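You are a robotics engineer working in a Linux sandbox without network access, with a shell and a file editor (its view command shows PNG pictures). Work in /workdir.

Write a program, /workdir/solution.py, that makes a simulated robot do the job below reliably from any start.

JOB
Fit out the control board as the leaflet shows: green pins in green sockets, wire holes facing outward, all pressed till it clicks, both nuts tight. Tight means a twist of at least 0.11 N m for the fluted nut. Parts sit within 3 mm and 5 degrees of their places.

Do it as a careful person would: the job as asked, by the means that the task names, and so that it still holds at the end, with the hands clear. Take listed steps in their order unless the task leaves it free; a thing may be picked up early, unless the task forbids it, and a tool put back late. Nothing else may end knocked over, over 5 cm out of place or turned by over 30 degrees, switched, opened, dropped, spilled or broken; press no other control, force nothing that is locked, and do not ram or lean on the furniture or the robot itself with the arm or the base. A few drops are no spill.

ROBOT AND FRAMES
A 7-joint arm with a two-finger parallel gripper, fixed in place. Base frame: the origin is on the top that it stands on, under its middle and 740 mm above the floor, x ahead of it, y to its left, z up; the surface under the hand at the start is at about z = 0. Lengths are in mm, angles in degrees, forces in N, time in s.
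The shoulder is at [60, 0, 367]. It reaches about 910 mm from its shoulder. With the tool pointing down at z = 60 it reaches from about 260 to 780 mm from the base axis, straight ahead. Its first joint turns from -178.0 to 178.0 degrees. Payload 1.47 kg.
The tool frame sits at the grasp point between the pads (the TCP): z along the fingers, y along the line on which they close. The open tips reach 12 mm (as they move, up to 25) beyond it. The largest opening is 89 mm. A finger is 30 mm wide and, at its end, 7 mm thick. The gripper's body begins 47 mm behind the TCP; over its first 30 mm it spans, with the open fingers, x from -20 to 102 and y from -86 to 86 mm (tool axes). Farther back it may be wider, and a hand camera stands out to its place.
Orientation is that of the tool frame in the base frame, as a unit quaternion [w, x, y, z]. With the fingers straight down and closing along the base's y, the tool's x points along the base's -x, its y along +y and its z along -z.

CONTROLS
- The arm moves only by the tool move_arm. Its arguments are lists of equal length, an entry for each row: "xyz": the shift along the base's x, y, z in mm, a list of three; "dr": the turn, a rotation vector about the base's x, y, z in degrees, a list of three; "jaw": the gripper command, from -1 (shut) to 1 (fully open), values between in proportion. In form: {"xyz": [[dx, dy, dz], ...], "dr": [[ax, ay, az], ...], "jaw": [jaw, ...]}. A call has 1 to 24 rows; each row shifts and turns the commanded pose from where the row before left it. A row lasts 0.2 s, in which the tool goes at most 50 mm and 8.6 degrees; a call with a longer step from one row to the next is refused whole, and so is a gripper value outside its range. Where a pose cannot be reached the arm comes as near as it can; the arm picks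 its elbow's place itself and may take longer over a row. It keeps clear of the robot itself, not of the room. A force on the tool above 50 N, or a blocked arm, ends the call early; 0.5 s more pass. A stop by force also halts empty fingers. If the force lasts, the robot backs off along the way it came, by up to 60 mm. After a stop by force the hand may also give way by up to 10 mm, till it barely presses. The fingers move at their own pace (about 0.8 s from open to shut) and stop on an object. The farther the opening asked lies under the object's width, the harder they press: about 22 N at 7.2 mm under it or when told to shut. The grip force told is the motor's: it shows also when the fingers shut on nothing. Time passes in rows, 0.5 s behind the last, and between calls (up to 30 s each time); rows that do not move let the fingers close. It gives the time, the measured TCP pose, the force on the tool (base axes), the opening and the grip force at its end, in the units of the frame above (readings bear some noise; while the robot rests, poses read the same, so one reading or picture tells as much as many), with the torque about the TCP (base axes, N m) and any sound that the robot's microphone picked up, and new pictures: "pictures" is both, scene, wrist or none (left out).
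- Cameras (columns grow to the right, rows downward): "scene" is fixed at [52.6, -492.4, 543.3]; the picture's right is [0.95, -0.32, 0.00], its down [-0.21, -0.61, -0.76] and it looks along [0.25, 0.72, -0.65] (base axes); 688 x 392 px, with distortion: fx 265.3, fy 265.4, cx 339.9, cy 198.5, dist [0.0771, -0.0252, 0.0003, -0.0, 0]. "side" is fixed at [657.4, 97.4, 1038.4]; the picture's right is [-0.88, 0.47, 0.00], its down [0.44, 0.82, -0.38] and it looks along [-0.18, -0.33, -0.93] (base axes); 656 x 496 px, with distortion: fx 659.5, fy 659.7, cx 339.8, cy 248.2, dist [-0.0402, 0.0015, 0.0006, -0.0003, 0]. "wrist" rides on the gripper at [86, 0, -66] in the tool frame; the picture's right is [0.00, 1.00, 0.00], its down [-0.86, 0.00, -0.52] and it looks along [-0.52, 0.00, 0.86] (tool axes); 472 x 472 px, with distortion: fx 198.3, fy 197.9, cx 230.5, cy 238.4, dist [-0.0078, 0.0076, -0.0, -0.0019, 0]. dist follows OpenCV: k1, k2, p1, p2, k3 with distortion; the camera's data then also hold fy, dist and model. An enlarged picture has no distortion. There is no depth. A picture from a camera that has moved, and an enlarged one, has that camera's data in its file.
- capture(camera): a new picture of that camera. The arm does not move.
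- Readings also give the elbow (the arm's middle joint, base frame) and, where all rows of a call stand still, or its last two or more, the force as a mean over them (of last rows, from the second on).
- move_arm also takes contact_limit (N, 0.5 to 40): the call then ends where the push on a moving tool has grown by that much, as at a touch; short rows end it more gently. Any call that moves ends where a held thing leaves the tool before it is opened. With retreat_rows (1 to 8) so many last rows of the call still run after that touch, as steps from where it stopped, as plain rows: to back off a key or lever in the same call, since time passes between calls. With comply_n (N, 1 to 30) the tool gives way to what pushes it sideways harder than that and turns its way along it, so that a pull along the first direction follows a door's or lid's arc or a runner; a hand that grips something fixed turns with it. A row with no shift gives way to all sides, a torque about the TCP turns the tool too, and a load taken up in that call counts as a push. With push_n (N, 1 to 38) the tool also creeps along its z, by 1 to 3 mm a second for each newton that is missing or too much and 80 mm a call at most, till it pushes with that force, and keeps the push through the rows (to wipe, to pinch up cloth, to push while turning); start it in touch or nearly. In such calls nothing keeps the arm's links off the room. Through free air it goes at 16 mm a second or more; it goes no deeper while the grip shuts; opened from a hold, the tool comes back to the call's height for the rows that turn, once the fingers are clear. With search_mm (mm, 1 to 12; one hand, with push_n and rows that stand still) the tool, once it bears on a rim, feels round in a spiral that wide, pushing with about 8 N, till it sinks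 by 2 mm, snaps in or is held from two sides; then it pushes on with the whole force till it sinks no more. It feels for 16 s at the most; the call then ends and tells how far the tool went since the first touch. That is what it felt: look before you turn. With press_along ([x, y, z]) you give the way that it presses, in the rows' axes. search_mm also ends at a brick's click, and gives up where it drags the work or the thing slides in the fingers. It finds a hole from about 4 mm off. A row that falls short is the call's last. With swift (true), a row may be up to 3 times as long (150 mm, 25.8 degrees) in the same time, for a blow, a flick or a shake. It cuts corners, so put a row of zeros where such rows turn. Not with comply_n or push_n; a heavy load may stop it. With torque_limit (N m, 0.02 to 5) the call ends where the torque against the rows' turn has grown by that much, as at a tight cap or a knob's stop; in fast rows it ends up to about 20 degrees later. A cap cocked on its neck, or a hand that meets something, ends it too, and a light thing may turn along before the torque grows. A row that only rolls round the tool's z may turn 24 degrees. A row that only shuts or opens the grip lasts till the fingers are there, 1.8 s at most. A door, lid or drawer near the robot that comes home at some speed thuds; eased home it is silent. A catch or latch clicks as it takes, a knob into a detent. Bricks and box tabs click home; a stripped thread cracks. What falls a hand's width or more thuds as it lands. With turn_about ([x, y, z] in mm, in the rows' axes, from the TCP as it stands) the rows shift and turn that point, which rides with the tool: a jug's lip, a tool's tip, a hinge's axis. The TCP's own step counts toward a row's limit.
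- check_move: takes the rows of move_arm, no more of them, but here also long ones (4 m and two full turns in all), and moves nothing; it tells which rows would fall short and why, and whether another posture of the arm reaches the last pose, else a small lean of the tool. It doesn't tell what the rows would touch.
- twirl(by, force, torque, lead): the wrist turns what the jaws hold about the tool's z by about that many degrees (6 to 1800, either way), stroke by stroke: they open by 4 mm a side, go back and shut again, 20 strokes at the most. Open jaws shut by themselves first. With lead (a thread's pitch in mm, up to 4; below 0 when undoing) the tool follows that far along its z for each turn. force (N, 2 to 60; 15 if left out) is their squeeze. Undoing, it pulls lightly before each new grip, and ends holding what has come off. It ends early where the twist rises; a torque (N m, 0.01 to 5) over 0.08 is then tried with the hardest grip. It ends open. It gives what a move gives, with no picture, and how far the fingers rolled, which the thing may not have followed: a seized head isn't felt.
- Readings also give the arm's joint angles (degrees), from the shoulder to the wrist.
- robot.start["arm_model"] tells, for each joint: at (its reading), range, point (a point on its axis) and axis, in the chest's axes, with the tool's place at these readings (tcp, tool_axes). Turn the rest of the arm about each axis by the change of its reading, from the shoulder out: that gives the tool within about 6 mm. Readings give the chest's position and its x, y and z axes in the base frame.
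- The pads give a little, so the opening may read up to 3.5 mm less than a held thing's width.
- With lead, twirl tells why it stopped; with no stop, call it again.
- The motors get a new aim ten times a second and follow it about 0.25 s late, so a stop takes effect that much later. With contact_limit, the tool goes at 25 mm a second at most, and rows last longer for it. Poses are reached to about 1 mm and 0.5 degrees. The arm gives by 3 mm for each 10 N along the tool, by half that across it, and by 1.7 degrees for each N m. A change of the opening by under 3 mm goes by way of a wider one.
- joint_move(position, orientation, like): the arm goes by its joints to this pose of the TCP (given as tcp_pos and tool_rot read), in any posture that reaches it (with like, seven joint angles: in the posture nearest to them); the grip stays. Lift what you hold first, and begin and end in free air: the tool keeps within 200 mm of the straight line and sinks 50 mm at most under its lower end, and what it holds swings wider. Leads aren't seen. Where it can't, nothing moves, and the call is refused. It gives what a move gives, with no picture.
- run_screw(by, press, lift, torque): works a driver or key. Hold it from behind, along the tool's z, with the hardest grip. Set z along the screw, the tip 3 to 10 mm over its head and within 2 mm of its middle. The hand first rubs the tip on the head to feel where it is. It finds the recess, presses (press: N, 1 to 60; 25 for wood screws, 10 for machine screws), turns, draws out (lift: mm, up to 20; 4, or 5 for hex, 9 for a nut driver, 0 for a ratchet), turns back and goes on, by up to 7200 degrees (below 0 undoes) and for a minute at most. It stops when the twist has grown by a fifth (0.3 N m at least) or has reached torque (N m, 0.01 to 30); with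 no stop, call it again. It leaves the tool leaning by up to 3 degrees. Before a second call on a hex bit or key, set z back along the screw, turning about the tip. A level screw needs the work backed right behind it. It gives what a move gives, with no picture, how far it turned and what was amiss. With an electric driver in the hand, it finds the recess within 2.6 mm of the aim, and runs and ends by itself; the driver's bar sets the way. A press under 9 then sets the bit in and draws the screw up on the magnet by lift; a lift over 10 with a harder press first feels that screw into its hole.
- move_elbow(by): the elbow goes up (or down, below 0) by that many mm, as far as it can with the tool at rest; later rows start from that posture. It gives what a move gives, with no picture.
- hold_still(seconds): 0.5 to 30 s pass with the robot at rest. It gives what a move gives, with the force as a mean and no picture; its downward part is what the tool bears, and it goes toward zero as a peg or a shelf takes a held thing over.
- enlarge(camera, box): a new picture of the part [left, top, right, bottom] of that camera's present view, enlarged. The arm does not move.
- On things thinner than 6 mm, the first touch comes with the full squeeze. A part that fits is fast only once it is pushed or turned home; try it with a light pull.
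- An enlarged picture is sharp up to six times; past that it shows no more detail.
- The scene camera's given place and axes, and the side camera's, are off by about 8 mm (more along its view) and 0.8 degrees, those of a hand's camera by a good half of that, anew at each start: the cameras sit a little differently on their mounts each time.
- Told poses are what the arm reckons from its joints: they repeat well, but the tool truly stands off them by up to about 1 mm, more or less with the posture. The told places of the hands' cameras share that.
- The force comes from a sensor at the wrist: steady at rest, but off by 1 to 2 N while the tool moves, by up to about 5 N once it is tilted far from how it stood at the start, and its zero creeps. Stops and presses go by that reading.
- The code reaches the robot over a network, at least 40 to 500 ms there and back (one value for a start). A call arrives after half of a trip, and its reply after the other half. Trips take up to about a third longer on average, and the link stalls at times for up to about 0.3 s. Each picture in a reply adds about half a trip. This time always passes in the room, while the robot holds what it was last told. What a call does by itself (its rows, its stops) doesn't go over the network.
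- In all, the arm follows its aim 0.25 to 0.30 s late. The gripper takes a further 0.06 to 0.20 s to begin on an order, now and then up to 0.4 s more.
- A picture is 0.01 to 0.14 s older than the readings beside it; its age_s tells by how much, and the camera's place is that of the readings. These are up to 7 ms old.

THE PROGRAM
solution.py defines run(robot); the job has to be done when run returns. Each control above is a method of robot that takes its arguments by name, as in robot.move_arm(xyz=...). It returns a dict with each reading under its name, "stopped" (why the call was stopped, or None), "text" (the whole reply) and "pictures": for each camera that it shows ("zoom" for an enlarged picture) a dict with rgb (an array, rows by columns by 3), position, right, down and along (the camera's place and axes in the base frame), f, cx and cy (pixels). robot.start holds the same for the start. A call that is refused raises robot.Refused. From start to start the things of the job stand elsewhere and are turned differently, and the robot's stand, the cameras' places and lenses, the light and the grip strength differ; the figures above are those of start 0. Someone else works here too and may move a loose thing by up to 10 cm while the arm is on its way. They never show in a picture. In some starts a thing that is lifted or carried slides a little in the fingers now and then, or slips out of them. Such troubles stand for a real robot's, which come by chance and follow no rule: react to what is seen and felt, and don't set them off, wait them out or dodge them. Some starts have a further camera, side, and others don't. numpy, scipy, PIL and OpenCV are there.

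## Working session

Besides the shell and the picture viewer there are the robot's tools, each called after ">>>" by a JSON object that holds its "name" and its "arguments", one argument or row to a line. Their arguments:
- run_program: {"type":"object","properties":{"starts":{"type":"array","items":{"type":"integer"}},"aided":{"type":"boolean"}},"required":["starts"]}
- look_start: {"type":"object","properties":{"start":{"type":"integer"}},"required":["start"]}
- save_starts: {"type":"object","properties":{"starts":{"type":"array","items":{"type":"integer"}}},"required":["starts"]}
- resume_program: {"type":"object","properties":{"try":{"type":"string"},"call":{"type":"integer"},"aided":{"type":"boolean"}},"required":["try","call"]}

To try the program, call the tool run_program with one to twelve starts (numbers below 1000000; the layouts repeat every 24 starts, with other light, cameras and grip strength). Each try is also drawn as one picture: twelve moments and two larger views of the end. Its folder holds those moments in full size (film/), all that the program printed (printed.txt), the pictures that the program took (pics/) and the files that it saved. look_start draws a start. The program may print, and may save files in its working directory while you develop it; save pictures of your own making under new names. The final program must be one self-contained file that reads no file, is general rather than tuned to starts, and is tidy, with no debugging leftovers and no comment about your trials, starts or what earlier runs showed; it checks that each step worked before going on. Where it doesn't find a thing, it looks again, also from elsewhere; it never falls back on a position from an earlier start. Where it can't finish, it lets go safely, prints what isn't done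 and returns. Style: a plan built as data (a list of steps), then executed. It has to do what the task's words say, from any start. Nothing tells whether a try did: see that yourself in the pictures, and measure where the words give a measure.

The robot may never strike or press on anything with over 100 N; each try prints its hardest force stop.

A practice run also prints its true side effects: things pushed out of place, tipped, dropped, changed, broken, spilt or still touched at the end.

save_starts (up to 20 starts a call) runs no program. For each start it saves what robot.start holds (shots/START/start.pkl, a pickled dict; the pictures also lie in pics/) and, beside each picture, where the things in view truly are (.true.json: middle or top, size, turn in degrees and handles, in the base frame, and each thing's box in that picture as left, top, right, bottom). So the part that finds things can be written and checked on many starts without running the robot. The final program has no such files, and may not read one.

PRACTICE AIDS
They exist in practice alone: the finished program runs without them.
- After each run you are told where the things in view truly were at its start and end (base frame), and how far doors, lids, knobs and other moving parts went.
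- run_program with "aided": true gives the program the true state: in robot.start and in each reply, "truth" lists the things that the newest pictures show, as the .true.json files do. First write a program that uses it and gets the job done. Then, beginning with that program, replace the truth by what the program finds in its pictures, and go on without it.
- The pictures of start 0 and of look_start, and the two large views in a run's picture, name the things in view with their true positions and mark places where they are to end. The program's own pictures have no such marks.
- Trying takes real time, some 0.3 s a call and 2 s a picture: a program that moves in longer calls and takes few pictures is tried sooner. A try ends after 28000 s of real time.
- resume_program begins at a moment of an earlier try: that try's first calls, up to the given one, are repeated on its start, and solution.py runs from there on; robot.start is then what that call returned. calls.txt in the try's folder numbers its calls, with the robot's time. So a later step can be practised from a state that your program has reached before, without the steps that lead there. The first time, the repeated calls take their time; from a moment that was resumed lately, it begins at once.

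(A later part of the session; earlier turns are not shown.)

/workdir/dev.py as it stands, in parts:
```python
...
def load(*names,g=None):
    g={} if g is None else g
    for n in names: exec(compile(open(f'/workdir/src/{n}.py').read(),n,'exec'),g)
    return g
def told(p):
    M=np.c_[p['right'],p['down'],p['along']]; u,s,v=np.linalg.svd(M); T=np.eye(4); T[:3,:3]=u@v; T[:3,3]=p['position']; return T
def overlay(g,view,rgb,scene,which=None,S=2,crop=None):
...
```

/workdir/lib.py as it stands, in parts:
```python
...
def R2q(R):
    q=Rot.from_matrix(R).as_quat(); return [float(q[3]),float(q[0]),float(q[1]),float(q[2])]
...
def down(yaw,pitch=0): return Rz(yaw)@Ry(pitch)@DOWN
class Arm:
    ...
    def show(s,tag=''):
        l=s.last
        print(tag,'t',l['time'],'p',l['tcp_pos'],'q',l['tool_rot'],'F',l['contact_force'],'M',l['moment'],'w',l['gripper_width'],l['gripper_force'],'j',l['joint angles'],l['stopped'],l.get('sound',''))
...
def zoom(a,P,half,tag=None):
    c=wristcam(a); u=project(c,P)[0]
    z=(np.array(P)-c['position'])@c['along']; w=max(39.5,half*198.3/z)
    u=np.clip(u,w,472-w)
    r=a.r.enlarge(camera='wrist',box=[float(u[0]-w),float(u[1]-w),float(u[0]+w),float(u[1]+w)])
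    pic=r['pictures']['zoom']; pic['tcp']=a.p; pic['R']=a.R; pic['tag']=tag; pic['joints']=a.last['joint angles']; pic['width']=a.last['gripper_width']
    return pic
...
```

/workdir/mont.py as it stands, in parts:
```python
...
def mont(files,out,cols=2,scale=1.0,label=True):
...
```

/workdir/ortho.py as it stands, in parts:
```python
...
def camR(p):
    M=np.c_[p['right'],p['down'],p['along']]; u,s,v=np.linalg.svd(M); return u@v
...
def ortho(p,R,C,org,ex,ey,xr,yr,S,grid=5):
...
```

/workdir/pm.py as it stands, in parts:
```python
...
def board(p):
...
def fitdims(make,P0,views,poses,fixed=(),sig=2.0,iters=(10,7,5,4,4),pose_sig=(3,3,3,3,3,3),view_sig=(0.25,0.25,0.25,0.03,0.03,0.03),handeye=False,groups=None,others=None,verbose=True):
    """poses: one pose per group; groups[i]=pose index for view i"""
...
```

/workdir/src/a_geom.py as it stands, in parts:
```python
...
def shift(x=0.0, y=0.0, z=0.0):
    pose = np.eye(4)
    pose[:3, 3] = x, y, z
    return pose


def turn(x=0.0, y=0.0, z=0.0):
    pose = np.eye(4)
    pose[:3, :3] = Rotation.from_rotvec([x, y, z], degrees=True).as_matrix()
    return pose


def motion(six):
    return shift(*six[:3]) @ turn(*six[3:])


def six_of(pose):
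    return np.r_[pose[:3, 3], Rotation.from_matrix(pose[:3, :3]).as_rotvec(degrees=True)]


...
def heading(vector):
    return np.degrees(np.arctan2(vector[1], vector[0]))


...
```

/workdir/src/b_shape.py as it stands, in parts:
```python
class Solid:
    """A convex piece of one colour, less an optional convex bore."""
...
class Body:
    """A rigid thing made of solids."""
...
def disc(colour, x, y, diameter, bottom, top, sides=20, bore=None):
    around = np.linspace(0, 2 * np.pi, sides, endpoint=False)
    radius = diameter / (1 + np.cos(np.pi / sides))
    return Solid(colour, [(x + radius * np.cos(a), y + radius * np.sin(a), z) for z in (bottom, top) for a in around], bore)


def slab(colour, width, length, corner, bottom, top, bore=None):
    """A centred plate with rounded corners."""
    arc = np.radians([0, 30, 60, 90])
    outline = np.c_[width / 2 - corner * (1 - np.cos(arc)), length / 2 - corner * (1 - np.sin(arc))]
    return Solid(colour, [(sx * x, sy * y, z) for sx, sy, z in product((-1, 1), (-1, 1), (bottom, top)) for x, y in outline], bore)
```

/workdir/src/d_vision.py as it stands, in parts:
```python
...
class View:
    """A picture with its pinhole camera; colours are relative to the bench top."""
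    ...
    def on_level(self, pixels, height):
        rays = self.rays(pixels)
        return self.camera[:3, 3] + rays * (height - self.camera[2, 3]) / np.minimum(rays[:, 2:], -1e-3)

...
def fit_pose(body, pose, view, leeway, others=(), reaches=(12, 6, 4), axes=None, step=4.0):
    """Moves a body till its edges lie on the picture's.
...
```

View /workdir/tmp/a.png

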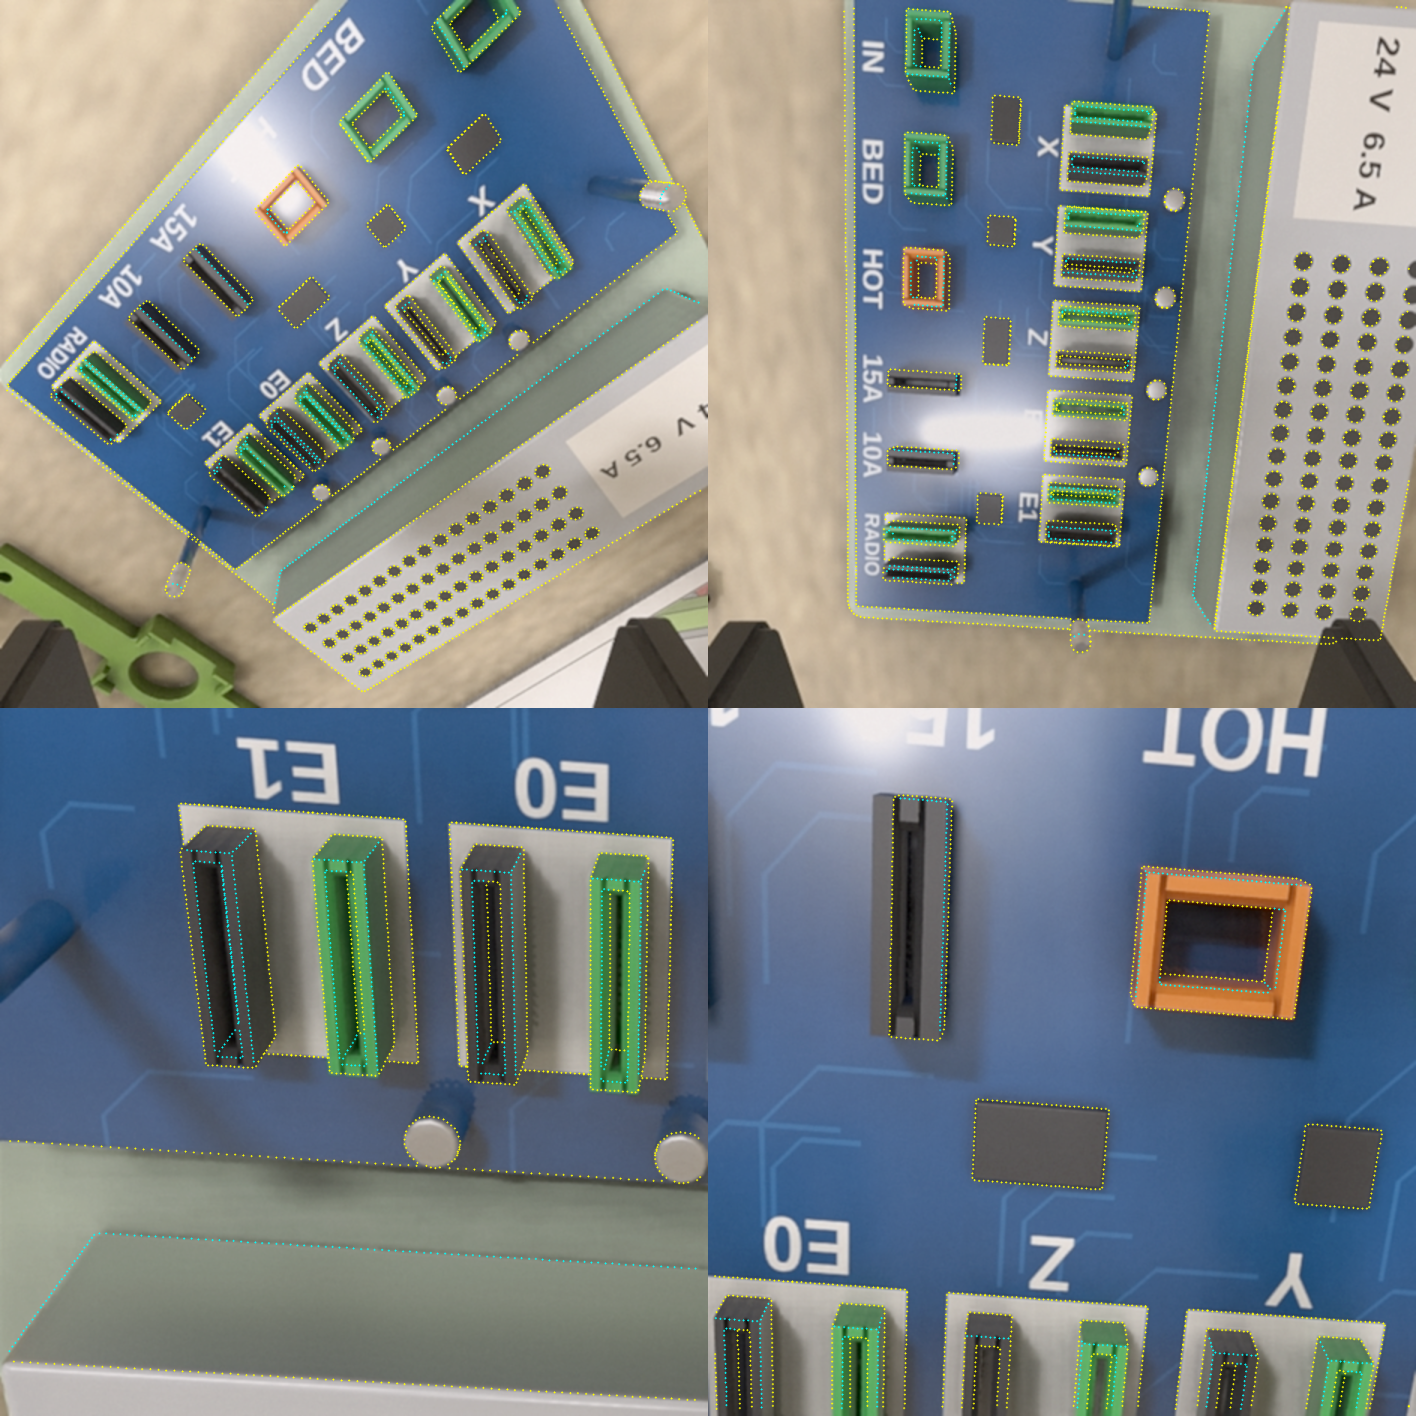

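```bash
cd /workdir; cat > tmp/fb.py <<'EOF'
import sys; sys.path.insert(0,'/workdir')
from pm import *
P=pickle.load(open('runs/004_start0/board.pkl','rb')); D,T,d6=pickle.load(open('tmp/board_fit.pkl','rb'))
V=[View(p,told(p)@motion(d6),BENCH) for p in P]
fx=dict(dx=0,dp=27,dy=-9,rx=70,ry=-60,t0=-74,t1=-44,t2=-14,ty=-60,fy=-60,c0=-60,c1=-30,c2=2,c3=55,cy=-39,kp=27,bw=200,bl=180,pz=17.6)
D.update(fx); D.update(f0=14,f1=38,fw=6.6,bz=6,hz=26.1,tz=26.6,fz=26.4,cz=18.8,sz=37.8,kz=23.4,uz=62)
D,(T,),h=fitdims(board,D,V,[T],fixed=tuple(fx),handeye=True,iters=(8,7,5,4,4),sig=1.5)
print(six_of(T),six_of(motion(d6)@motion(h)))
pickle.dump((D,T,six_of(motion(d6)@motion(h))),open('tmp/board_fit2.pkl','wb'))
EOF
python3 tmp/fb.py
cat >> pm.py <<'EOF'
def header(p,s):
    for c,sx in (('green',-1),('black',1)):
        s.append(box(c,sx*p.row,0,p.hw,p.hl,p.z1,p.z2))
        s.append(box(c,sx*p.row,0,p.tw,p.tl,p.z3,p.z3+p.th))
        for k in range(8): s.append(box('yellow',sx*p.row,(k-3.5)*2.54,p.pin,p.pin,0,p.z1))
def driver(p,c='red'):
    s=[box(c,0,0,p.pw,p.pl,p.z2,p.z3)]; header(p,s)
    for k in (-1.5,-.5,.5,1.5): s.append(box(c,k*p.fp,0,p.ft,p.fl,p.z3,p.top))
    s.append(box(c,0,0,3*p.fp+p.ft,p.fl,p.z3,p.z4))
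    return Body(s)
DRV=dict(row=6.35,hw=2.6,hl=20.3,tw=3,tl=20.3,th=0.3,z1=6,z2=8.5,z3=10.1,pin=0.8,pw=16.5,pl=20.4,fp=2.5,ft=1,fl=14,top=22,z4=12)
def radio(p):
    s=[box('white',0,p.py,p.pw,p.pl,p.z2,p.z3)]; header(p,s)
    s.append(box('metal',0,p.sy,p.sw,p.sl,p.z3,p.top))
    for k in range(3): s.append(box('yellow',0,p.ay+k*p.ap,p.aw,p.al,p.z3,p.z3+0.05))
    return Body(s)
RAD=dict(row=6.35,hw=2.6,hl=20.3,tw=3,tl=20.3,th=0.3,z1=6,z2=8.5,z3=10.1,pin=0.8,pw=17,pl=25,py=0,sy=-3,sw=9,sl=14,top=13.5,ay=6,ap=2,aw=8,al=0.8)
def terminal(p,c='green'):
    s=[box(c,0,0,p.w,p.l,p.z1,p.top,bevel=p.bev),box(c,0,0,p.pw,p.pl,0,p.z1)]
    for k in (-1,1):
        s.append(disc('metal',k*p.sx,p.sy,p.sd,p.top,p.top+0.2,12)); s.append(box('black',k*p.hx,-p.l/2,p.hw,0.3,p.h0,p.h1))
    return Body(s)
TER=dict(w=16,l=12,z1=8,top=23,bev=0.5,pw=10.5,pl=6.5,sx=3.8,sy=1,sd=3.8,hx=3.8,hw=4.5,h0=12,h1=18)
def fuse(p,c='red'):
    return Body([box(c,0,0,p.t,p.w,p.z1,p.top,bevel=p.bev)]+[box('metal',0,k*p.by,p.bt,p.bw,0,p.z1) for k in(-1,1)])
FUS=dict(t=5,w=19,z1=7,top=19,bev=0.45,by=4.6,bt=0.8,bw=5.2)
def spacer(p): return Body([disc('yellow',0,0,p.d,0,p.h,24,bore=disc('yellow',0,0,p.b,0,p.h,16))])
SPA=dict(d=14,h=32,b=6)
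def nut(p):
    s=[disc('black',0,0,p.d,0,p.h,20)]
    for a in np.radians(np.arange(10)*36): s.append(disc('black',p.lr*np.cos(a),p.lr*np.sin(a),p.ld,0,p.h,10))
    s.append(disc('yellow',0,0,p.r,p.h,p.h+0.05,16,bore=disc('yellow',0,0,p.b,p.h,p.h+0.05,16)))
    return Body(s)
NUT=dict(d=18.6,h=11,lr=8.4,ld=4.2,r=8.2,b=5.4)
def fan(p):
    s=[slab('black',p.w,p.w,p.c,0,p.h),disc('yellow',0,0,p.d,p.h,p.h+0.1,24)]
    return Body(s)
FAN=dict(w=40,c=3,h=10,d=17)
def bracket(p):
    s=[slab('lime',p.w,p.w,1,0,p.h,bore=disc('lime',0,0,p.d,0,p.h,24))]
    for k in (-1,1):
        s.append(box('lime',k*(p.L/2+20)/2,0,p.L/2-20,p.aw,0,p.h,bore=disc('lime',k*p.hx,0,p.hd,0,p.h,12)))
        for j in (-1,1):
            s.append(box('lime',k*(p.cw-p.cl)/2,j*(p.cw-p.ct)/2,p.cl,p.ct,p.h,p.top)); s.append(box('lime',k*(p.cw-p.ct)/2,j*(p.cw-p.cl)/2,p.ct,p.cl,p.h,p.top))
    return Body(s)
BRA=dict(w=46,h=6,d=31,L=178,aw=18,hx=80,hd=6,cw=46,cl=11,ct=2.5,top=13)
EOF
cat > tmp/fp.py <<'EOF'
import sys; sys.path.insert(0,'/workdir')
from pm import *
P=pickle.load(open('runs/005_start0/parts.pkl','rb')); D,T,d6=pickle.load(open('tmp/board_fit2.pkl','rb'))
ims=[]
def go(tag,make,D,T,fixed=(),show=(1,3),it=(40,25,15,8,6,5)):
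    Q=[p for p in P if p['tag'] in tag]; V=[View(p,told(p)@motion(d6),BENCH) for p in Q]
    D,(T,),_=fitdims(make,D,V,[T],fixed=tuple(D),iters=it[:4],pose_sig=(3,3,1,.1,.1,10),verbose=False)
    D,(T,),_=fitdims(make,D,V,[T],fixed=fixed,iters=(14,10,7,5,4),sig=1,pose_sig=(3,3,1,.1,.1,10))
    print(tag,six_of(T),heading(T[:3,0])); b=make(NS(**D))
    for i in show: ims.append(overlay(g,V[i],Q[i]['rgb'],[(b,T)],S=2,crop=380))
go(['ext'],driver,DRV,shift(328,-57)@turn(z=-19),('top',))
go(['radio'],radio,RAD,shift(592,-348)@turn(z=104),('z3',))
go(['term'],terminal,TER,shift(481,-72)@turn(z=101),('top',))
go(['spacer'],spacer,SPA,shift(568,-123),show=(1,))
go(['fan'],fan,FAN,shift(693,-399)@turn(z=10),show=(1,))
go(['bracket','bracketc'],bracket,BRA,shift(284,-295)@turn(z=-92),show=(2,3))
mont(ims,'tmp/a.png',4,1)
EOF
python3 tmp/fp.py
```

```text
q 0.729 bz=7.63, py=-33.05, pw=183.45, pl=99.71, sy=58.74, sw=169.05(~0.2), sl=51.22, sz=37.69, ww=22.59, wl=26.62, row=6.35, hw=4.94, hl=22.53, hz=26.08, hbw=2.76, hbl=20.46, tw=15.56, tl=11.60, tz=26.68, tbw=11.29, tbl=7.28, f0=14.63, f1=38.64, fw=5.73, fl=20.46, fz=26.51(~0.2), cw0=12.01, cw1=7.93, cw2=13.94, cw3=9.82, cl=8.00, cz=18.88, ky=10.98, kd=5.91, kz=23.41, ux=79.91, uy=-9.10, ud=5.26(~0.2), uz=62.07(~0.3), ox=-23.05, op=6.63, oy=44.96, oq=10.40, od=4.72
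handeye [ 0.06 -0.22  0.94  0.01 -0.02 -0.  ] [0.17 0.23 0.3  0.03 0.06 0.1 ]
[ 453.62 -266.69   -1.25    0.06    0.14  175.73] [ 1.26  1.95  8.53 -0.02  0.26  0.24]
q 0.793 row=6.32, hw=3.90, hl=20.20, tw=3.22, tl=20.42, th=0.07, z1=6.16, z2=8.73, z3=10.29, pin=0.80, pw=16.76, pl=20.37, fp=2.65, ft=0.95, fl=13.87, z4=12.37
['ext'] [328.5  -57.1    1.02  -0.03   0.01 -18.61] -18.609005004454655
q 0.858 row=6.33, hw=3.93, hl=20.20(~0.3), tw=3.18, tl=20.38, th=0.04, z1=6.17(~0.2), z2=8.49, pin=0.84, pw=16.59, pl=24.86, py=-0.04, sy=-3.33, sw=8.98, sl=15.16, top=13.30, ay=6.32, ap=1.99, aw=7.99, al=0.72
['radio'] [ 592.1  -348.54    1.02    0.01    0.01  104.04] 104.0409759854018
q 0.729 w=15.40, l=11.87, z1=8.11(~0.2), bev=0.63, pw=10.40, pl=6.44(~0.2), sx=3.82, sy=1.49, sd=3.65, hx=3.80, hw=4.50, h0=12.00, h1=18.10(~0.4)
['term'] [480.92 -72.77   0.4    0.03   0.03 100.96] 100.96193894545583
q 0.643 d=14.00, h=31.53, b=5.47
['spacer'] [ 567.81 -123.85    0.35   -0.11    0.01   -2.67] -2.6669974009584663
q 0.056 w=40.14(~0.3), c=3.12(~0.8), h=10.08(~0.7), d=16.40(~0.2)
['fan'] [ 692.22 -400.3    -0.26    0.     -0.     28.55] 28.54958854038327
q 0.508 w=45.67, h=7.47, d=31.79, L=177.71(~0.5), aw=17.81, hx=79.73(~0.3), hd=5.62(~0.3), cw=45.84, cl=10.71, ct=2.73, top=12.53
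['bracket', 'bracketc'] [ 284.12 -295.16    1.97   -0.02    0.03  -92.11] -92.10589305979417
```

View /workdir/tmp/a.png

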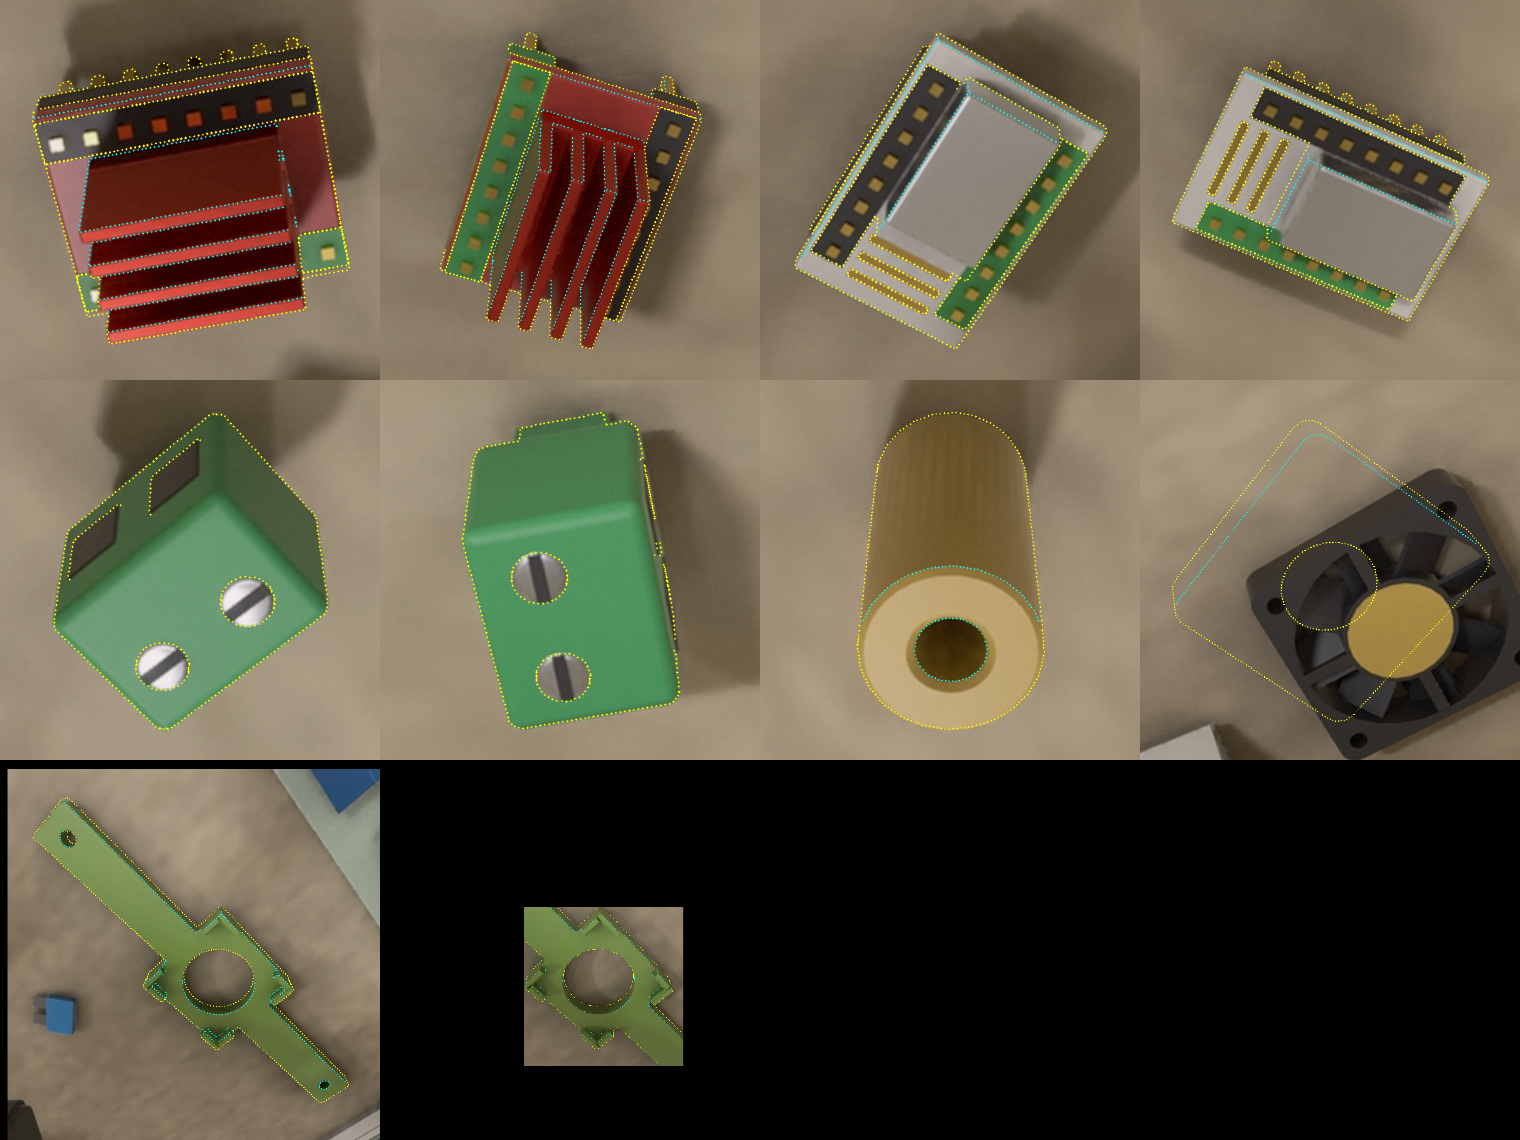

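```bash
cd /workdir; cat >> pm.py <<'EOF'
def tip(w): return np.sqrt(55**2-(w/2-9.4)**2)-30
def plate(colour,w,c,y0,y1,z0,z1,c0=0.01):
    arc=np.radians([0,22.5,45,67.5,90])
    o=[(w/2-c*(1-np.cos(a)),z1-c*(1-np.sin(a))) for a in arc]+[(w/2,z0)]
    return Solid(colour,[(s*x,y,z) for s in (-1,1) for y in (y0,y1) for x,z in o])
def fingers(p,w):
    s=[];t=tip(w)
    for k in (-1,1):
        y=w/2+p.y0
        s.append(plate('black',p.pw,p.pc,k*y,k*(y+p.pt),t-p.pl,t-p.pz))
        s.append(plate('black',p.w,p.c,k*(y+p.pt),k*(y+p.t),t-p.l,t-p.z))
        s.append(plate('black',p.bw,p.bc,k*(y+p.t),k*(y+p.bt),t-50,t-p.bz))
    return Body(s)
FIN=dict(y0=0,pw=30,pc=3,pt=1.2,pl=39,pz=1,w=32,c=4,t=6,l=38,z=0,bw=16,bc=7,bt=13,bz=8)
MOUNT=np.eye(4); a=np.radians(31.16); MOUNT[:3,:3]=np.array([[0,1,0],[-np.cos(a),0,-np.sin(a)],[-np.sin(a),0,np.cos(a)]]).T; MOUNT[:3,3]=86,0,-66
EOF
cat > tmp/fp2.py <<'EOF'
import sys; sys.path.insert(0,'/workdir')
from pm import *
from lib import q2R
P=pickle.load(open('runs/005_start0/parts.pkl','rb')); D,T,d6=pickle.load(open('tmp/board_fit2.pkl','rb'))
M=[]
for p in P:
    T=np.eye(4); T[:3,:3]=p['R']; T[:3,3]=p['tcp']; M.append(six_of(inv(T@MOUNT)@told(p)))
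print('mount',np.mean(M,0),np.std(M,0)); Mm=MOUNT@motion(np.mean(M,0)); print(np.array2string(Mm,precision=4))
ims=[]
def go(tag,make,D,T,fixed=(),show=(1,3),it=(40,25,15,8,6,5),seed=None):
    Q=[p for p in P if p['tag'] in tag]; V=[View(p,told(p)@motion(d6),BENCH) for p in Q]
    if seed:
        T0=shift(*V[seed[0]].on_level(np.array([seed[1]])*472/401,seed[2])[0,:2]); best=None
        for yaw in range(0,90,9):
            f=fit_pose(make(NS(**D)),T0@turn(z=yaw),V[seed[0]],(3,3,.1,.1,.1,5),reaches=(20,12,6,4))
            if best is None or f.quality>best.quality: best=f
        T=best.pose
    D,(T,),_=fitdims(make,D,V,[T],fixed=tuple(D),iters=it[:4],pose_sig=(3,3,1,1,1,10),verbose=False)
    D,(T,),_=fitdims(make,D,V,[T],fixed=fixed,iters=(14,10,7,5,4),sig=1,pose_sig=(3,3,1,.5,.5,10))
    print(tag,six_of(T),heading(T[:3,0])); b=make(NS(**D))
    for i in show: ims.append(overlay(g,V[i],Q[i]['rgb'],[(b,T)],S=2,crop=380))
go(['fan'],fan,FAN,None,show=(1,),seed=(1,(274,227),10),it=(15,8,6))
go(['nut'],nut,NUT,None,show=(0,),seed=(0,(181,330),11),it=(15,8,6))
go(['fuse'],fuse,FUS,shift(409,-84,2.5)@turn(z=-171+180)@turn(y=90)@shift(z=-9.5),('top',),show=(0,2))
H,O=pickle.load(open('runs/006_start0/hand.pkl','rb'))
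for ix in ([1],[2,3],[4,5]):
    Q=[H[i] for i in ix]; V=[View(p,Mm@motion(d6),BENCH) for p in Q]; mk=lambda p:fingers(p,Q[0]['width'])
    D,(T,),_=fitdims(mk,FIN,V,[np.eye(4)],fixed=tuple(FIN),iters=(15,10,6),pose_sig=(1,1,1,.01,.01,.01),view_sig=[1e-3]*6,verbose=False); print(six_of(T))
    D,(T,),_=fitdims(mk,D,V,[T],fixed=('z','pw','y0'),iters=(14,10,7,5,4),sig=1,pose_sig=(1,1,1,.01,.01,.01),view_sig=[1e-3]*6); print(Q[0]['width'],six_of(T))
    ims.append(overlay(g,V[0],Q[0]['rgb'],[(mk(NS(**D)),T)],S=2,crop=380))
ims.append(cv2.resize(overlay(g,V[1],Q[1]['rgb'],[(mk(NS(**D)),T)],S=2),(380,380),interpolation=cv2.INTER_AREA))
mont(ims,'tmp/a.png',4,1)
EOF
python3 tmp/fp2.py
```

```text
mount [-0.17  0.25 -0.67  0.01  0.02  0.01] [0.56 0.41 0.41 0.07 0.07 0.09]
[[  0.      -0.8558  -0.5173  86.1374]
 [  1.      -0.0002   0.0004  -0.1668]
 [ -0.0005  -0.5173   0.8558 -66.7053]
 [  0.       0.       0.       1.    ]]
q 0.84 w=40.03, c=2.99(~0.2), h=9.85, d=18.48
['fan'] [ 700.32 -413.61    0.48   -0.15   -0.07    5.79] 5.793535226677191
q 0.695 d=19.03, h=10.96, lr=8.76, ld=4.04(~0.2), r=8.54, b=5.13
['nut'] [ 368.32 -108.43    1.14    0.22    0.39   73.21] 73.20597075003593
q 0.186 t=4.95, w=18.30, z1=7.05, bev=0.00, by=5.26(~0.2), bt=0.58(~0.2), bw=5.60(~0.4)
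['fuse'] [400.72 -86.04   3.55  -6.56  90.14   7.1 ] 138.47436004830607
[ 1.19 -0.26 -0.48  0.   -0.   -0.  ]
q 0.509 pc=3.33(~0.8), pt=1.84(~0.2), pl=38.64(~0.4), pz=1.47(~0.5), w=31.95(~0.6), c=4.40(~0.7), t=6.72(~0.2), l=37.64(~0.4), bw=16.22(~0.8), bc=6.98(~0.9), bt=13.59(~0.2), bz=7.99(~0.7)
44.5 [-0.05 -0.24 -0.8  -0.   -0.    0.  ]
[-0.12 -0.16 -1.02 -0.    0.   -0.  ]
q 0.56 pc=2.93(~0.4), pt=2.01, pl=38.41(~0.3), pz=1.35(~0.4), w=31.90(~0.3), c=3.52(~0.5), t=6.96, l=39.46(~0.3), bw=16.40(~0.9), bc=6.76(~0.9), bt=13.73(~0.2), bz=7.60(~0.6)
22.4 [-0.18 -0.16 -1.18 -0.    0.   -0.  ]
[-0.23 -0.2  -0.32 -0.   -0.    0.  ]
q 0.57 pc=3.36(~0.9), pt=1.08, pl=38.66(~0.5), pz=1.55(~0.7), w=31.64(~0.6), c=3.99(~0.7), t=6.09, l=37.89(~0.4), bw=16.29(~0.9), bc=6.89(~0.9), bt=13.03, bz=7.90(~0.6)
0.0 [-0.57 -0.19 -0.27 -0.   -0.    0.  ]
```

View /workdir/tmp/a.png

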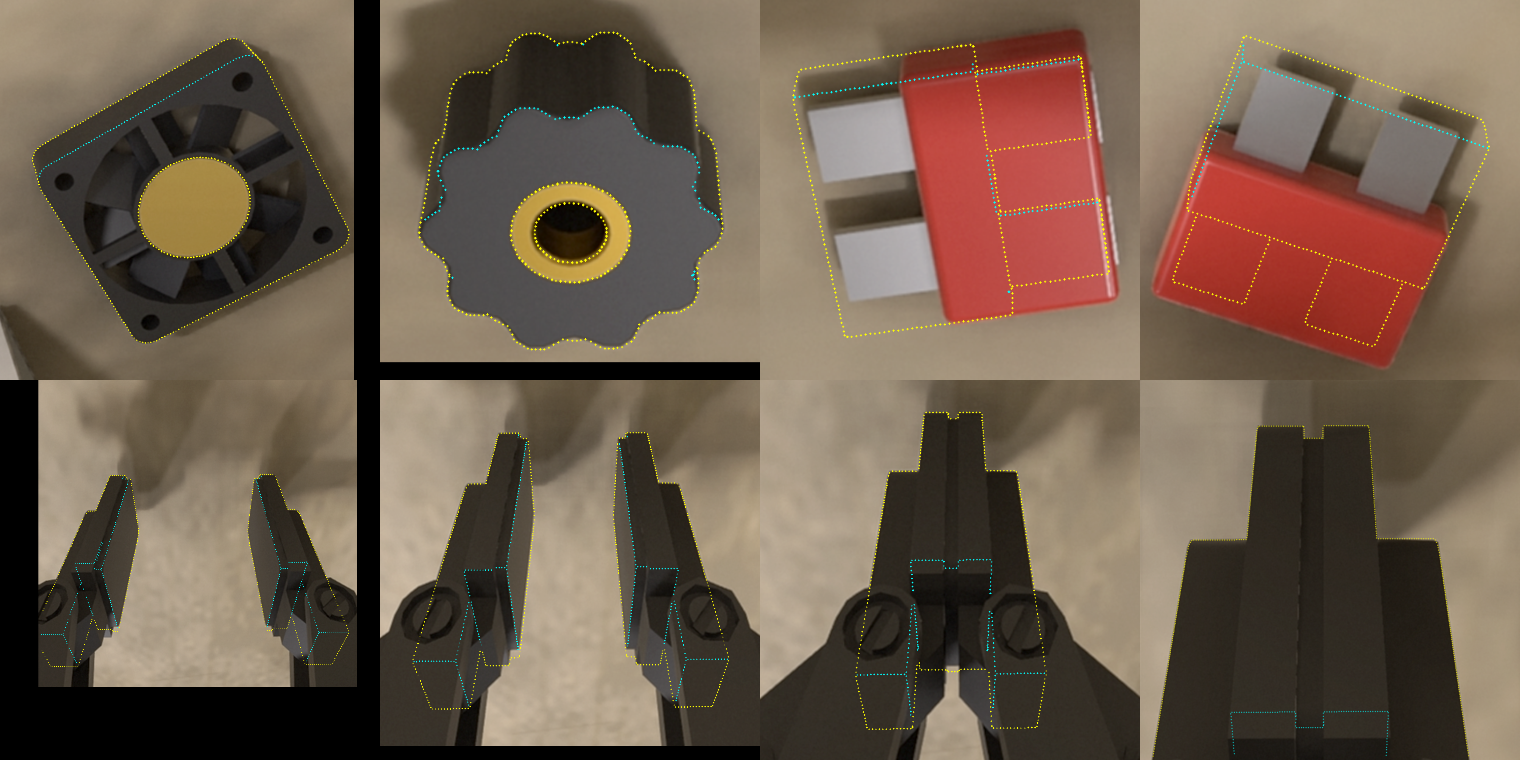

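```bash
cd /workdir; cat > tmp/t.py <<'EOF'
import sys; sys.path.insert(0,'/workdir')
from pm import *
from lib import q2R
np.set_printoptions(precision=3)
for s in range(12):
    st=pickle.load(open(f'shots/{s}/start.pkl','rb')); T=np.eye(4); T[:3,:3]=np.array(st['arm_model']['tool_axes']).T; T[:3,3]=st['tcp_pos']
    p=st['pictures']['wrist']; M=inv(T)@told(p); print(s,M[:3,3],six_of(inv(MOUNT)@M)[3:],p['f'],p['cx'],p['cy'],p['dist'],np.array(st['arm_model']['tcp'])+st['chest position']-st['tcp_pos'], np.median(p['rgb'][:200].reshape(-1,3),0))
P=pickle.load(open('runs/005_start0/parts.pkl','rb')); D,T,d6=pickle.load(open('tmp/board_fit2.pkl','rb'))
Q=[p for p in P if p['tag']=='fuse']; V=[View(p,told(p)@motion(d6),BENCH) for p in Q]
T=shift(409,-84,3)@turn(z=-171)@turn(y=90)@shift(z=-9.5)
D,(T,),_=fitdims(fuse,FUS,V,[T],fixed=tuple(FUS),iters=(40,25,15,8),pose_sig=(1,3,3,10,1,1),verbose=False)
D,(T,),_=fitdims(fuse,D,V,[T],fixed=('top',),iters=(14,10,7,5,4),sig=1,pose_sig=(1,3,3,10,1,1)); print(T)
EOF
python3 tmp/t.py
```

```text
0 [ 87.087  -0.001 -66.717] [ 0.012 -0.042 -0.021] 198.3 230.5 238.4 [-0.008  0.008 -0.    -0.002  0.   ] [ 0.2 -0.2  0.1] [106.  97.  89.]
1 [ 86.907  -0.025 -66.991] [-0.085 -0.011  0.015] 198.3 230.5 238.4 [-0.008  0.008 -0.    -0.002  0.   ] [0.2 0.  0.3] [157. 148. 125.]
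2 [ 85.814   0.754 -67.182] [0.051 0.02  0.003] 198.3 230.5 238.4 [-0.008  0.008 -0.    -0.002  0.   ] [0.1 0.  0. ] [117. 102.  75.]
3 [ 86.847   0.555 -66.569] [ 0.059 -0.054  0.023] 198.3 230.5 238.4 [-0.008  0.008 -0.    -0.002  0.   ] [-0.1  0.  -0.1] [90. 81. 68.]
4 [ 87.013   0.078 -66.383] [ 0.01   0.039 -0.014] 198.3 230.5 238.4 [-0.008  0.008 -0.    -0.002  0.   ] [ 0.  -0.2  0. ] [141. 122.  91.]
5 [ 85.767   0.185 -66.443] [0.063 0.024 0.107] 198.3 230.5 238.4 [-0.008  0.008 -0.    -0.002  0.   ] [-0.2  0.2 -0.2] [150. 138. 107.]
6 [ 87.106   0.196 -67.   ] [-0.028  0.03  -0.018] 198.3 230.5 238.4 [-0.008  0.008 -0.    -0.002  0.   ] [0.1 0.  0.2] [155. 132. 106.]
7 [ 86.773  -0.434 -66.574] [ 0.135 -0.046  0.064] 198.3 230.5 238.4 [-0.008  0.008 -0.    -0.002  0.   ] [ 0.3  0.1 -0.3] [146. 133. 105.]
8 [ 86.628  -1.086 -67.066] [-0.04   0.086  0.017] 198.3 230.5 238.4 [-0.008  0.008 -0.    -0.002  0.   ] [ 0.2 -0.4  0.1] [115.  98.  73.]
9 [ 86.066   0.425 -66.743] [-0.063 -0.028 -0.028] 198.3 230.5 238.4 [-0.008  0.008 -0.    -0.002  0.   ] [-0.2 -0.2  0.1] [161. 141. 112.]
10 [ 87.194  -0.797 -67.108] [-0.091 -0.002  0.022] 198.3 230.5 238.4 [-0.008  0.008 -0.    -0.002  0.   ] [-0.3  0.   0.2] [107.  94.  75.]
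11 [ 89.227   0.702 -65.099] [ 0.01  -0.047  0.052] 198.3 230.5 238.4 [-0.008  0.008 -0.    -0.002  0.   ] [-0.1 -0.2  0. ] [124. 113.  91.]
q 0.812 t=4.49(~0.2), w=18.74, z1=6.71, bev=0.45, by=4.70, bt=0.00, bw=5.44
[[  0.011   0.152  -0.988 419.008]
 [  0.004  -0.988  -0.152 -83.147]
 [ -1.     -0.002  -0.011   3.723]
 [  0.      0.      0.      1.   ]]
```

```bash
cd /workdir; cat > solution.py <<'EOF'
import sys; sys.path.insert(0,'/workdir')
from lib import *
def run(robot):
    a=Arm(robot); out=[]
    cmd=np.array([480,-280,110.]); Rc=down(180)
    a.last=robot.joint_move(position=list(cmd+[0,0,60]),orientation=R2q(Rc),like=[-30,10,0,130,0,40,-30]); a.show('jm')
    cmd=cmd+[0,0,60]
    def step(d,w=(0,0,0),n=1,tag='',**kw):
        nonlocal cmd,Rc
        a.last=robot.move_arm(xyz=[list(np.array(d)/n)]*n,dr=[list(np.array(w)/n)]*n,jaw=[1]*n,**kw)
        cmd=cmd+d; Rc=Rot.from_rotvec(w,degrees=True).as_matrix()@Rc
        p=zoom(a,[510,-280,16],60); p['cmd']=cmd.copy(); p['Rc']=Rc
        a.last=robot.hold_still(seconds=0.5); p['tcp2']=a.p
        out.append(p)
    step([0,0,-60],n=3)
    step([0,0,0])
    for k in range(7): step([0.3,0,0])
    for k in range(4): step([0,0.4,0])
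    for k in range(4): step([0,0,-3])
    for k in range(3): step([20,0,0]); step([-20,0,0])
    pickle.dump(out,open('steps.pkl','wb'))
EOF
```

```text
(no output)
```

>>> {"name": "run_program", "arguments": {
  "starts": [11]
}}

```text
start 11: the program ran to its end; ended at 49 s after 70 calls; force stops 0; side effects: none; picture: runs/008_start11/film.png
truly, at the start (base frame, mm): control board middle [524.0, -280.0, 31.0], turned -96.0 degrees; tall spacer middle [399.0, -336.0, 16.0], turned 45.0 degrees; tall spacer middle [804.0, -250.0, 16.0], turned 15.0 degrees; fan bracket middle [342.0, -282.0, 7.0], turned -90.0 degrees; axis driver middle [612.0, -140.0, 11.0], turned 5.0 degrees; axis driver middle [861.0, -177.0, 11.0], turned 73.0 degrees; axis driver middle [504.0, -41.0, 11.0], turned -29.0 degrees; extruder driver middle [653.0, -357.0, 11.0], turned -13.0 degrees; extruder driver middle [493.0, -121.0, 11.0], turned 109.0 degrees; radio module middle [685.0, -67.0, 7.0], turned -102.0 degrees; terminal block middle [423.0, -121.0, 12.0], turned -161.0 degrees; terminal block middle [283.0, -2.0, 12.0], turned 1.0 degrees; terminal block middle [393.0, -211.0, 12.0], turned 142.0 degrees; flat fuse middle [363.0, -93.0, 3.0], turned 109.0 degrees; flat fuse middle [169.0, -220.0, 3.0], turned -40.0 degrees; fluted nut middle [277.0, -211.0, 6.0], turned -101.0 degrees
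truly, at the end (base frame, mm): control board middle [524.0, -280.0, 31.0], turned -96.0 degrees; tall spacer middle [399.0, -336.0, 16.0], turned 45.0 degrees; tall spacer middle [804.0, -250.0, 16.0], turned 15.0 degrees; fan bracket middle [342.0, -282.0, 7.0], turned -90.0 degrees; axis driver middle [612.0, -140.0, 11.0], turned 5.0 degrees; axis driver middle [861.0, -177.0, 11.0], turned 73.0 degrees; axis driver middle [504.0, -41.0, 11.0], turned -29.0 degrees; extruder driver middle [653.0, -357.0, 11.0], turned -13.0 degrees; extruder driver middle [493.0, -121.0, 11.0], turned 109.0 degrees; radio module middle [685.0, -67.0, 7.0], turned -102.0 degrees; terminal block middle [423.0, -121.0, 12.0], turned -161.0 degrees; terminal block middle [283.0, -2.0, 12.0], turned 1.0 degrees; terminal block middle [393.0, -211.0, 12.0], turned 142.0 degrees; flat fuse middle [363.0, -93.0, 3.0], turned 109.0 degrees; flat fuse middle [169.0, -220.0, 3.0], turned -40.0 degrees; fluted nut middle [277.0, -211.0, 6.0], turned -101.0 degrees
jm t 4.1 p [479.9, -280.0, 170.2] q [0.0, 1.0, 0.0, -0.001] F [0.0, 0.0, 0.0] M [0.0, 0.0, 0.01] w 88.8 0.0 j [-36.5, 19.4, 2.9, 119.9, -1.6, 40.8, -32.5] None
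```

```bash
cd /workdir; cat > tmp/t.py <<'EOF'
import sys; sys.path.insert(0,'/workdir')
from pm import *
P=pickle.load(open('runs/008_start11/steps.pkl','rb')); D,_,_=pickle.load(open('tmp/board_fit2.pkl','rb')); b=board(NS(**D))
T=shift(524,-280,-1.5)@turn(z=-96)
v=View(P[0],told(P[0]),BENCH); f=fit_pose(b,T,v,(5,5,5,.3,.3,2),reaches=(40,25,12,6,4,4)); T=f.pose; print(f.quality,six_of(T))
for p in P:
    v=View(p,told(p),BENCH); f=fit_pose(b,T,v,(2,2,2,.3,.3,.3),reaches=(8,4,4))
    true=T@inv(f.pose)@told(p)
    tt=(true@inv(MOUNT))[:3,3]; tc=(told(p)@inv(MOUNT))[:3,3]
    print(p['cmd'],'seen-cmd',tt-p['cmd'],'camtold-cmd',tc-p['cmd'],'tcp-cmd',p['tcp']-p['cmd'],'later',p['tcp2']-p['cmd'])
EOF
python3 tmp/t.py
```

```text
0.28194156984415925 [ 521.85 -281.9   -13.88    0.01   -0.13  -95.79]
[ 480. -280.  110.] seen-cmd [ 3.63  0.85 -1.06] camtold-cmd [ 3.47  0.98 -1.13] tcp-cmd [ 0.1 -0.3 -0.1] later [0.  0.  0.2]
[ 480. -280.  110.] seen-cmd [ 3.47  1.05 -0.8 ] camtold-cmd [ 3.32  1.15 -0.89] tcp-cmd [0.  0.  0.1] later [0.  0.  0.1]
[ 480.3 -280.   110. ] seen-cmd [ 3.24  1.07 -0.8 ] camtold-cmd [ 3.02  1.14 -0.89] tcp-cmd [-0.3  0.   0.1] later [-0.3  0.   0.1]
[ 480.6 -280.   110. ] seen-cmd [ 2.95  1.09 -0.8 ] camtold-cmd [ 2.72  1.15 -0.89] tcp-cmd [-0.6  0.   0.1] later [-0.6  0.   0.1]
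[ 480.9 -280.   110. ] seen-cmd [ 4.12  1.17 -0.87] camtold-cmd [ 3.89  1.03 -0.85] tcp-cmd [0.4 0.2 0. ] later [0.3 0.1 0. ]
[ 481.2 -280.   110. ] seen-cmd [ 3.78  1.02 -0.8 ] camtold-cmd [ 3.5   0.84 -0.87] tcp-cmd [-0.  0.  0.] later [-0.   0.1  0. ]
[ 481.5 -280.   110. ] seen-cmd [ 3.47  1.02 -0.81] camtold-cmd [ 3.2   0.94 -0.87] tcp-cmd [-0.3  0.   0. ] later [-0.3  0.1  0. ]
[ 481.8 -280.   110. ] seen-cmd [ 3.15  1.01 -0.81] camtold-cmd [ 2.9   0.84 -0.87] tcp-cmd [-0.6  0.   0. ] later [-0.6  0.   0. ]
[ 482.1 -280.   110. ] seen-cmd [ 2.87  1.05 -0.81] camtold-cmd [ 2.6   0.94 -0.87] tcp-cmd [-0.9  0.1  0. ] later [-0.9  0.   0. ]
[ 482.1 -279.6  110. ] seen-cmd [ 3.56  1.38 -0.88] camtold-cmd [ 3.4   1.27 -0.87] tcp-cmd [-0.   0.3 -0.1] later [-0.1  0.3 -0.1]
[ 482.1 -279.2  110. ] seen-cmd [ 3.54  0.9  -0.85] camtold-cmd [ 3.31  0.88 -0.88] tcp-cmd [-0.1 -0.1 -0.2] later [-0.1 -0.1 -0.1]
[ 482.1 -278.8  110. ] seen-cmd [ 3.51  0.5  -0.87] camtold-cmd [ 3.31  0.38 -0.88] tcp-cmd [-0.1 -0.5 -0.1] later [-0.1 -0.6 -0.1]
[ 482.1 -278.4  110. ] seen-cmd [ 3.7   1.64 -0.9 ] camtold-cmd [ 3.6   1.48 -0.87] tcp-cmd [-0.   0.7  0.1] later [-0.1  0.6  0.1]
[ 482.1 -278.4  107. ] seen-cmd [ 3.76  1.5  -0.93] camtold-cmd [ 3.62  1.52 -0.9 ] tcp-cmd [ 0.2  0.5 -0.1] later [ 0.1  0.6 -0.1]
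[ 482.1 -278.4  104. ] seen-cmd [ 3.65  1.6  -1.14] camtold-cmd [ 3.3   1.32 -1.07] tcp-cmd [-0.2  0.5  0. ] later [-0.2  0.5  0.1]
[ 482.1 -278.4  101. ] seen-cmd [ 3.63  1.56 -1.65] camtold-cmd [ 3.38  1.45 -1.84] tcp-cmd [-0.3  0.4 -0.6] later [-0.2  0.3 -0.2]
[ 482.1 -278.4   98. ] seen-cmd [ 3.92  1.39 -0.68] camtold-cmd [ 3.59  1.2  -0.66] tcp-cmd [0.2 0.2 0.4] later [0.1 0.3 0.5]
[ 502.1 -278.4   98. ] seen-cmd [ 3.75  0.76 -0.89] camtold-cmd [ 3.46  0.58 -0.72] tcp-cmd [-0.2 -0.4  0. ] later [-0.1 -0.1  0.2]
[ 482.1 -278.4   98. ] seen-cmd [ 3.53  0.97 -1.04] camtold-cmd [ 3.26  1.   -1.15] tcp-cmd [ 0.1 -0.1 -0.2] later [ 0.3 -0.1 -0.4]
[ 502.1 -278.4   98. ] seen-cmd [ 3.64  1.25 -1.04] camtold-cmd [ 3.34  1.17 -1.09] tcp-cmd [-0.3  0.2 -0.2] later [-0.2  0.4  0.1]
[ 482.1 -278.4   98. ] seen-cmd [ 3.86  1.48 -0.94] camtold-cmd [ 3.56  1.49 -0.84] tcp-cmd [-0.   0.6 -0.2] later [ 0.1  0.2 -0.1]
[ 502.1 -278.4   98. ] seen-cmd [ 3.82  0.52 -0.55] camtold-cmd [ 3.82  0.53 -0.19] tcp-cmd [-0.3 -0.7  0.2] later [-0.  -0.4  0.2]
[ 482.1 -278.4   98. ] seen-cmd [ 3.34  1.38 -0.97] camtold-cmd [ 3.05  1.3  -0.73] tcp-cmd [-0.4  0.6  0. ] later [-0.2  0.3  0.1]
```

```bash
cd /workdir
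cat > tmp/t.py <<'EOF'
import sys; sys.path.insert(0,'/workdir')
from ortho import *
H,O=pickle.load(open('runs/006_start0/hand.pkl','rb'))
a=ortho(O[0],camR(O[0]),O[0]['position'],O[0]['tcp'],-O[0]['R'][:,2],O[0]['R'][:,0],(-40,200),(-110,120),3,20)
b=ortho(O[2],camR(O[2]),O[2]['position'],O[2]['tcp'],-O[2]['R'][:,2],O[2]['R'][:,1],(-40,200),(-110,120),3,20)
cv2.imwrite('tmp/a.png',np.hstack([a,b]))
EOF
python3 tmp/t.py
```

```text
(no output)
```

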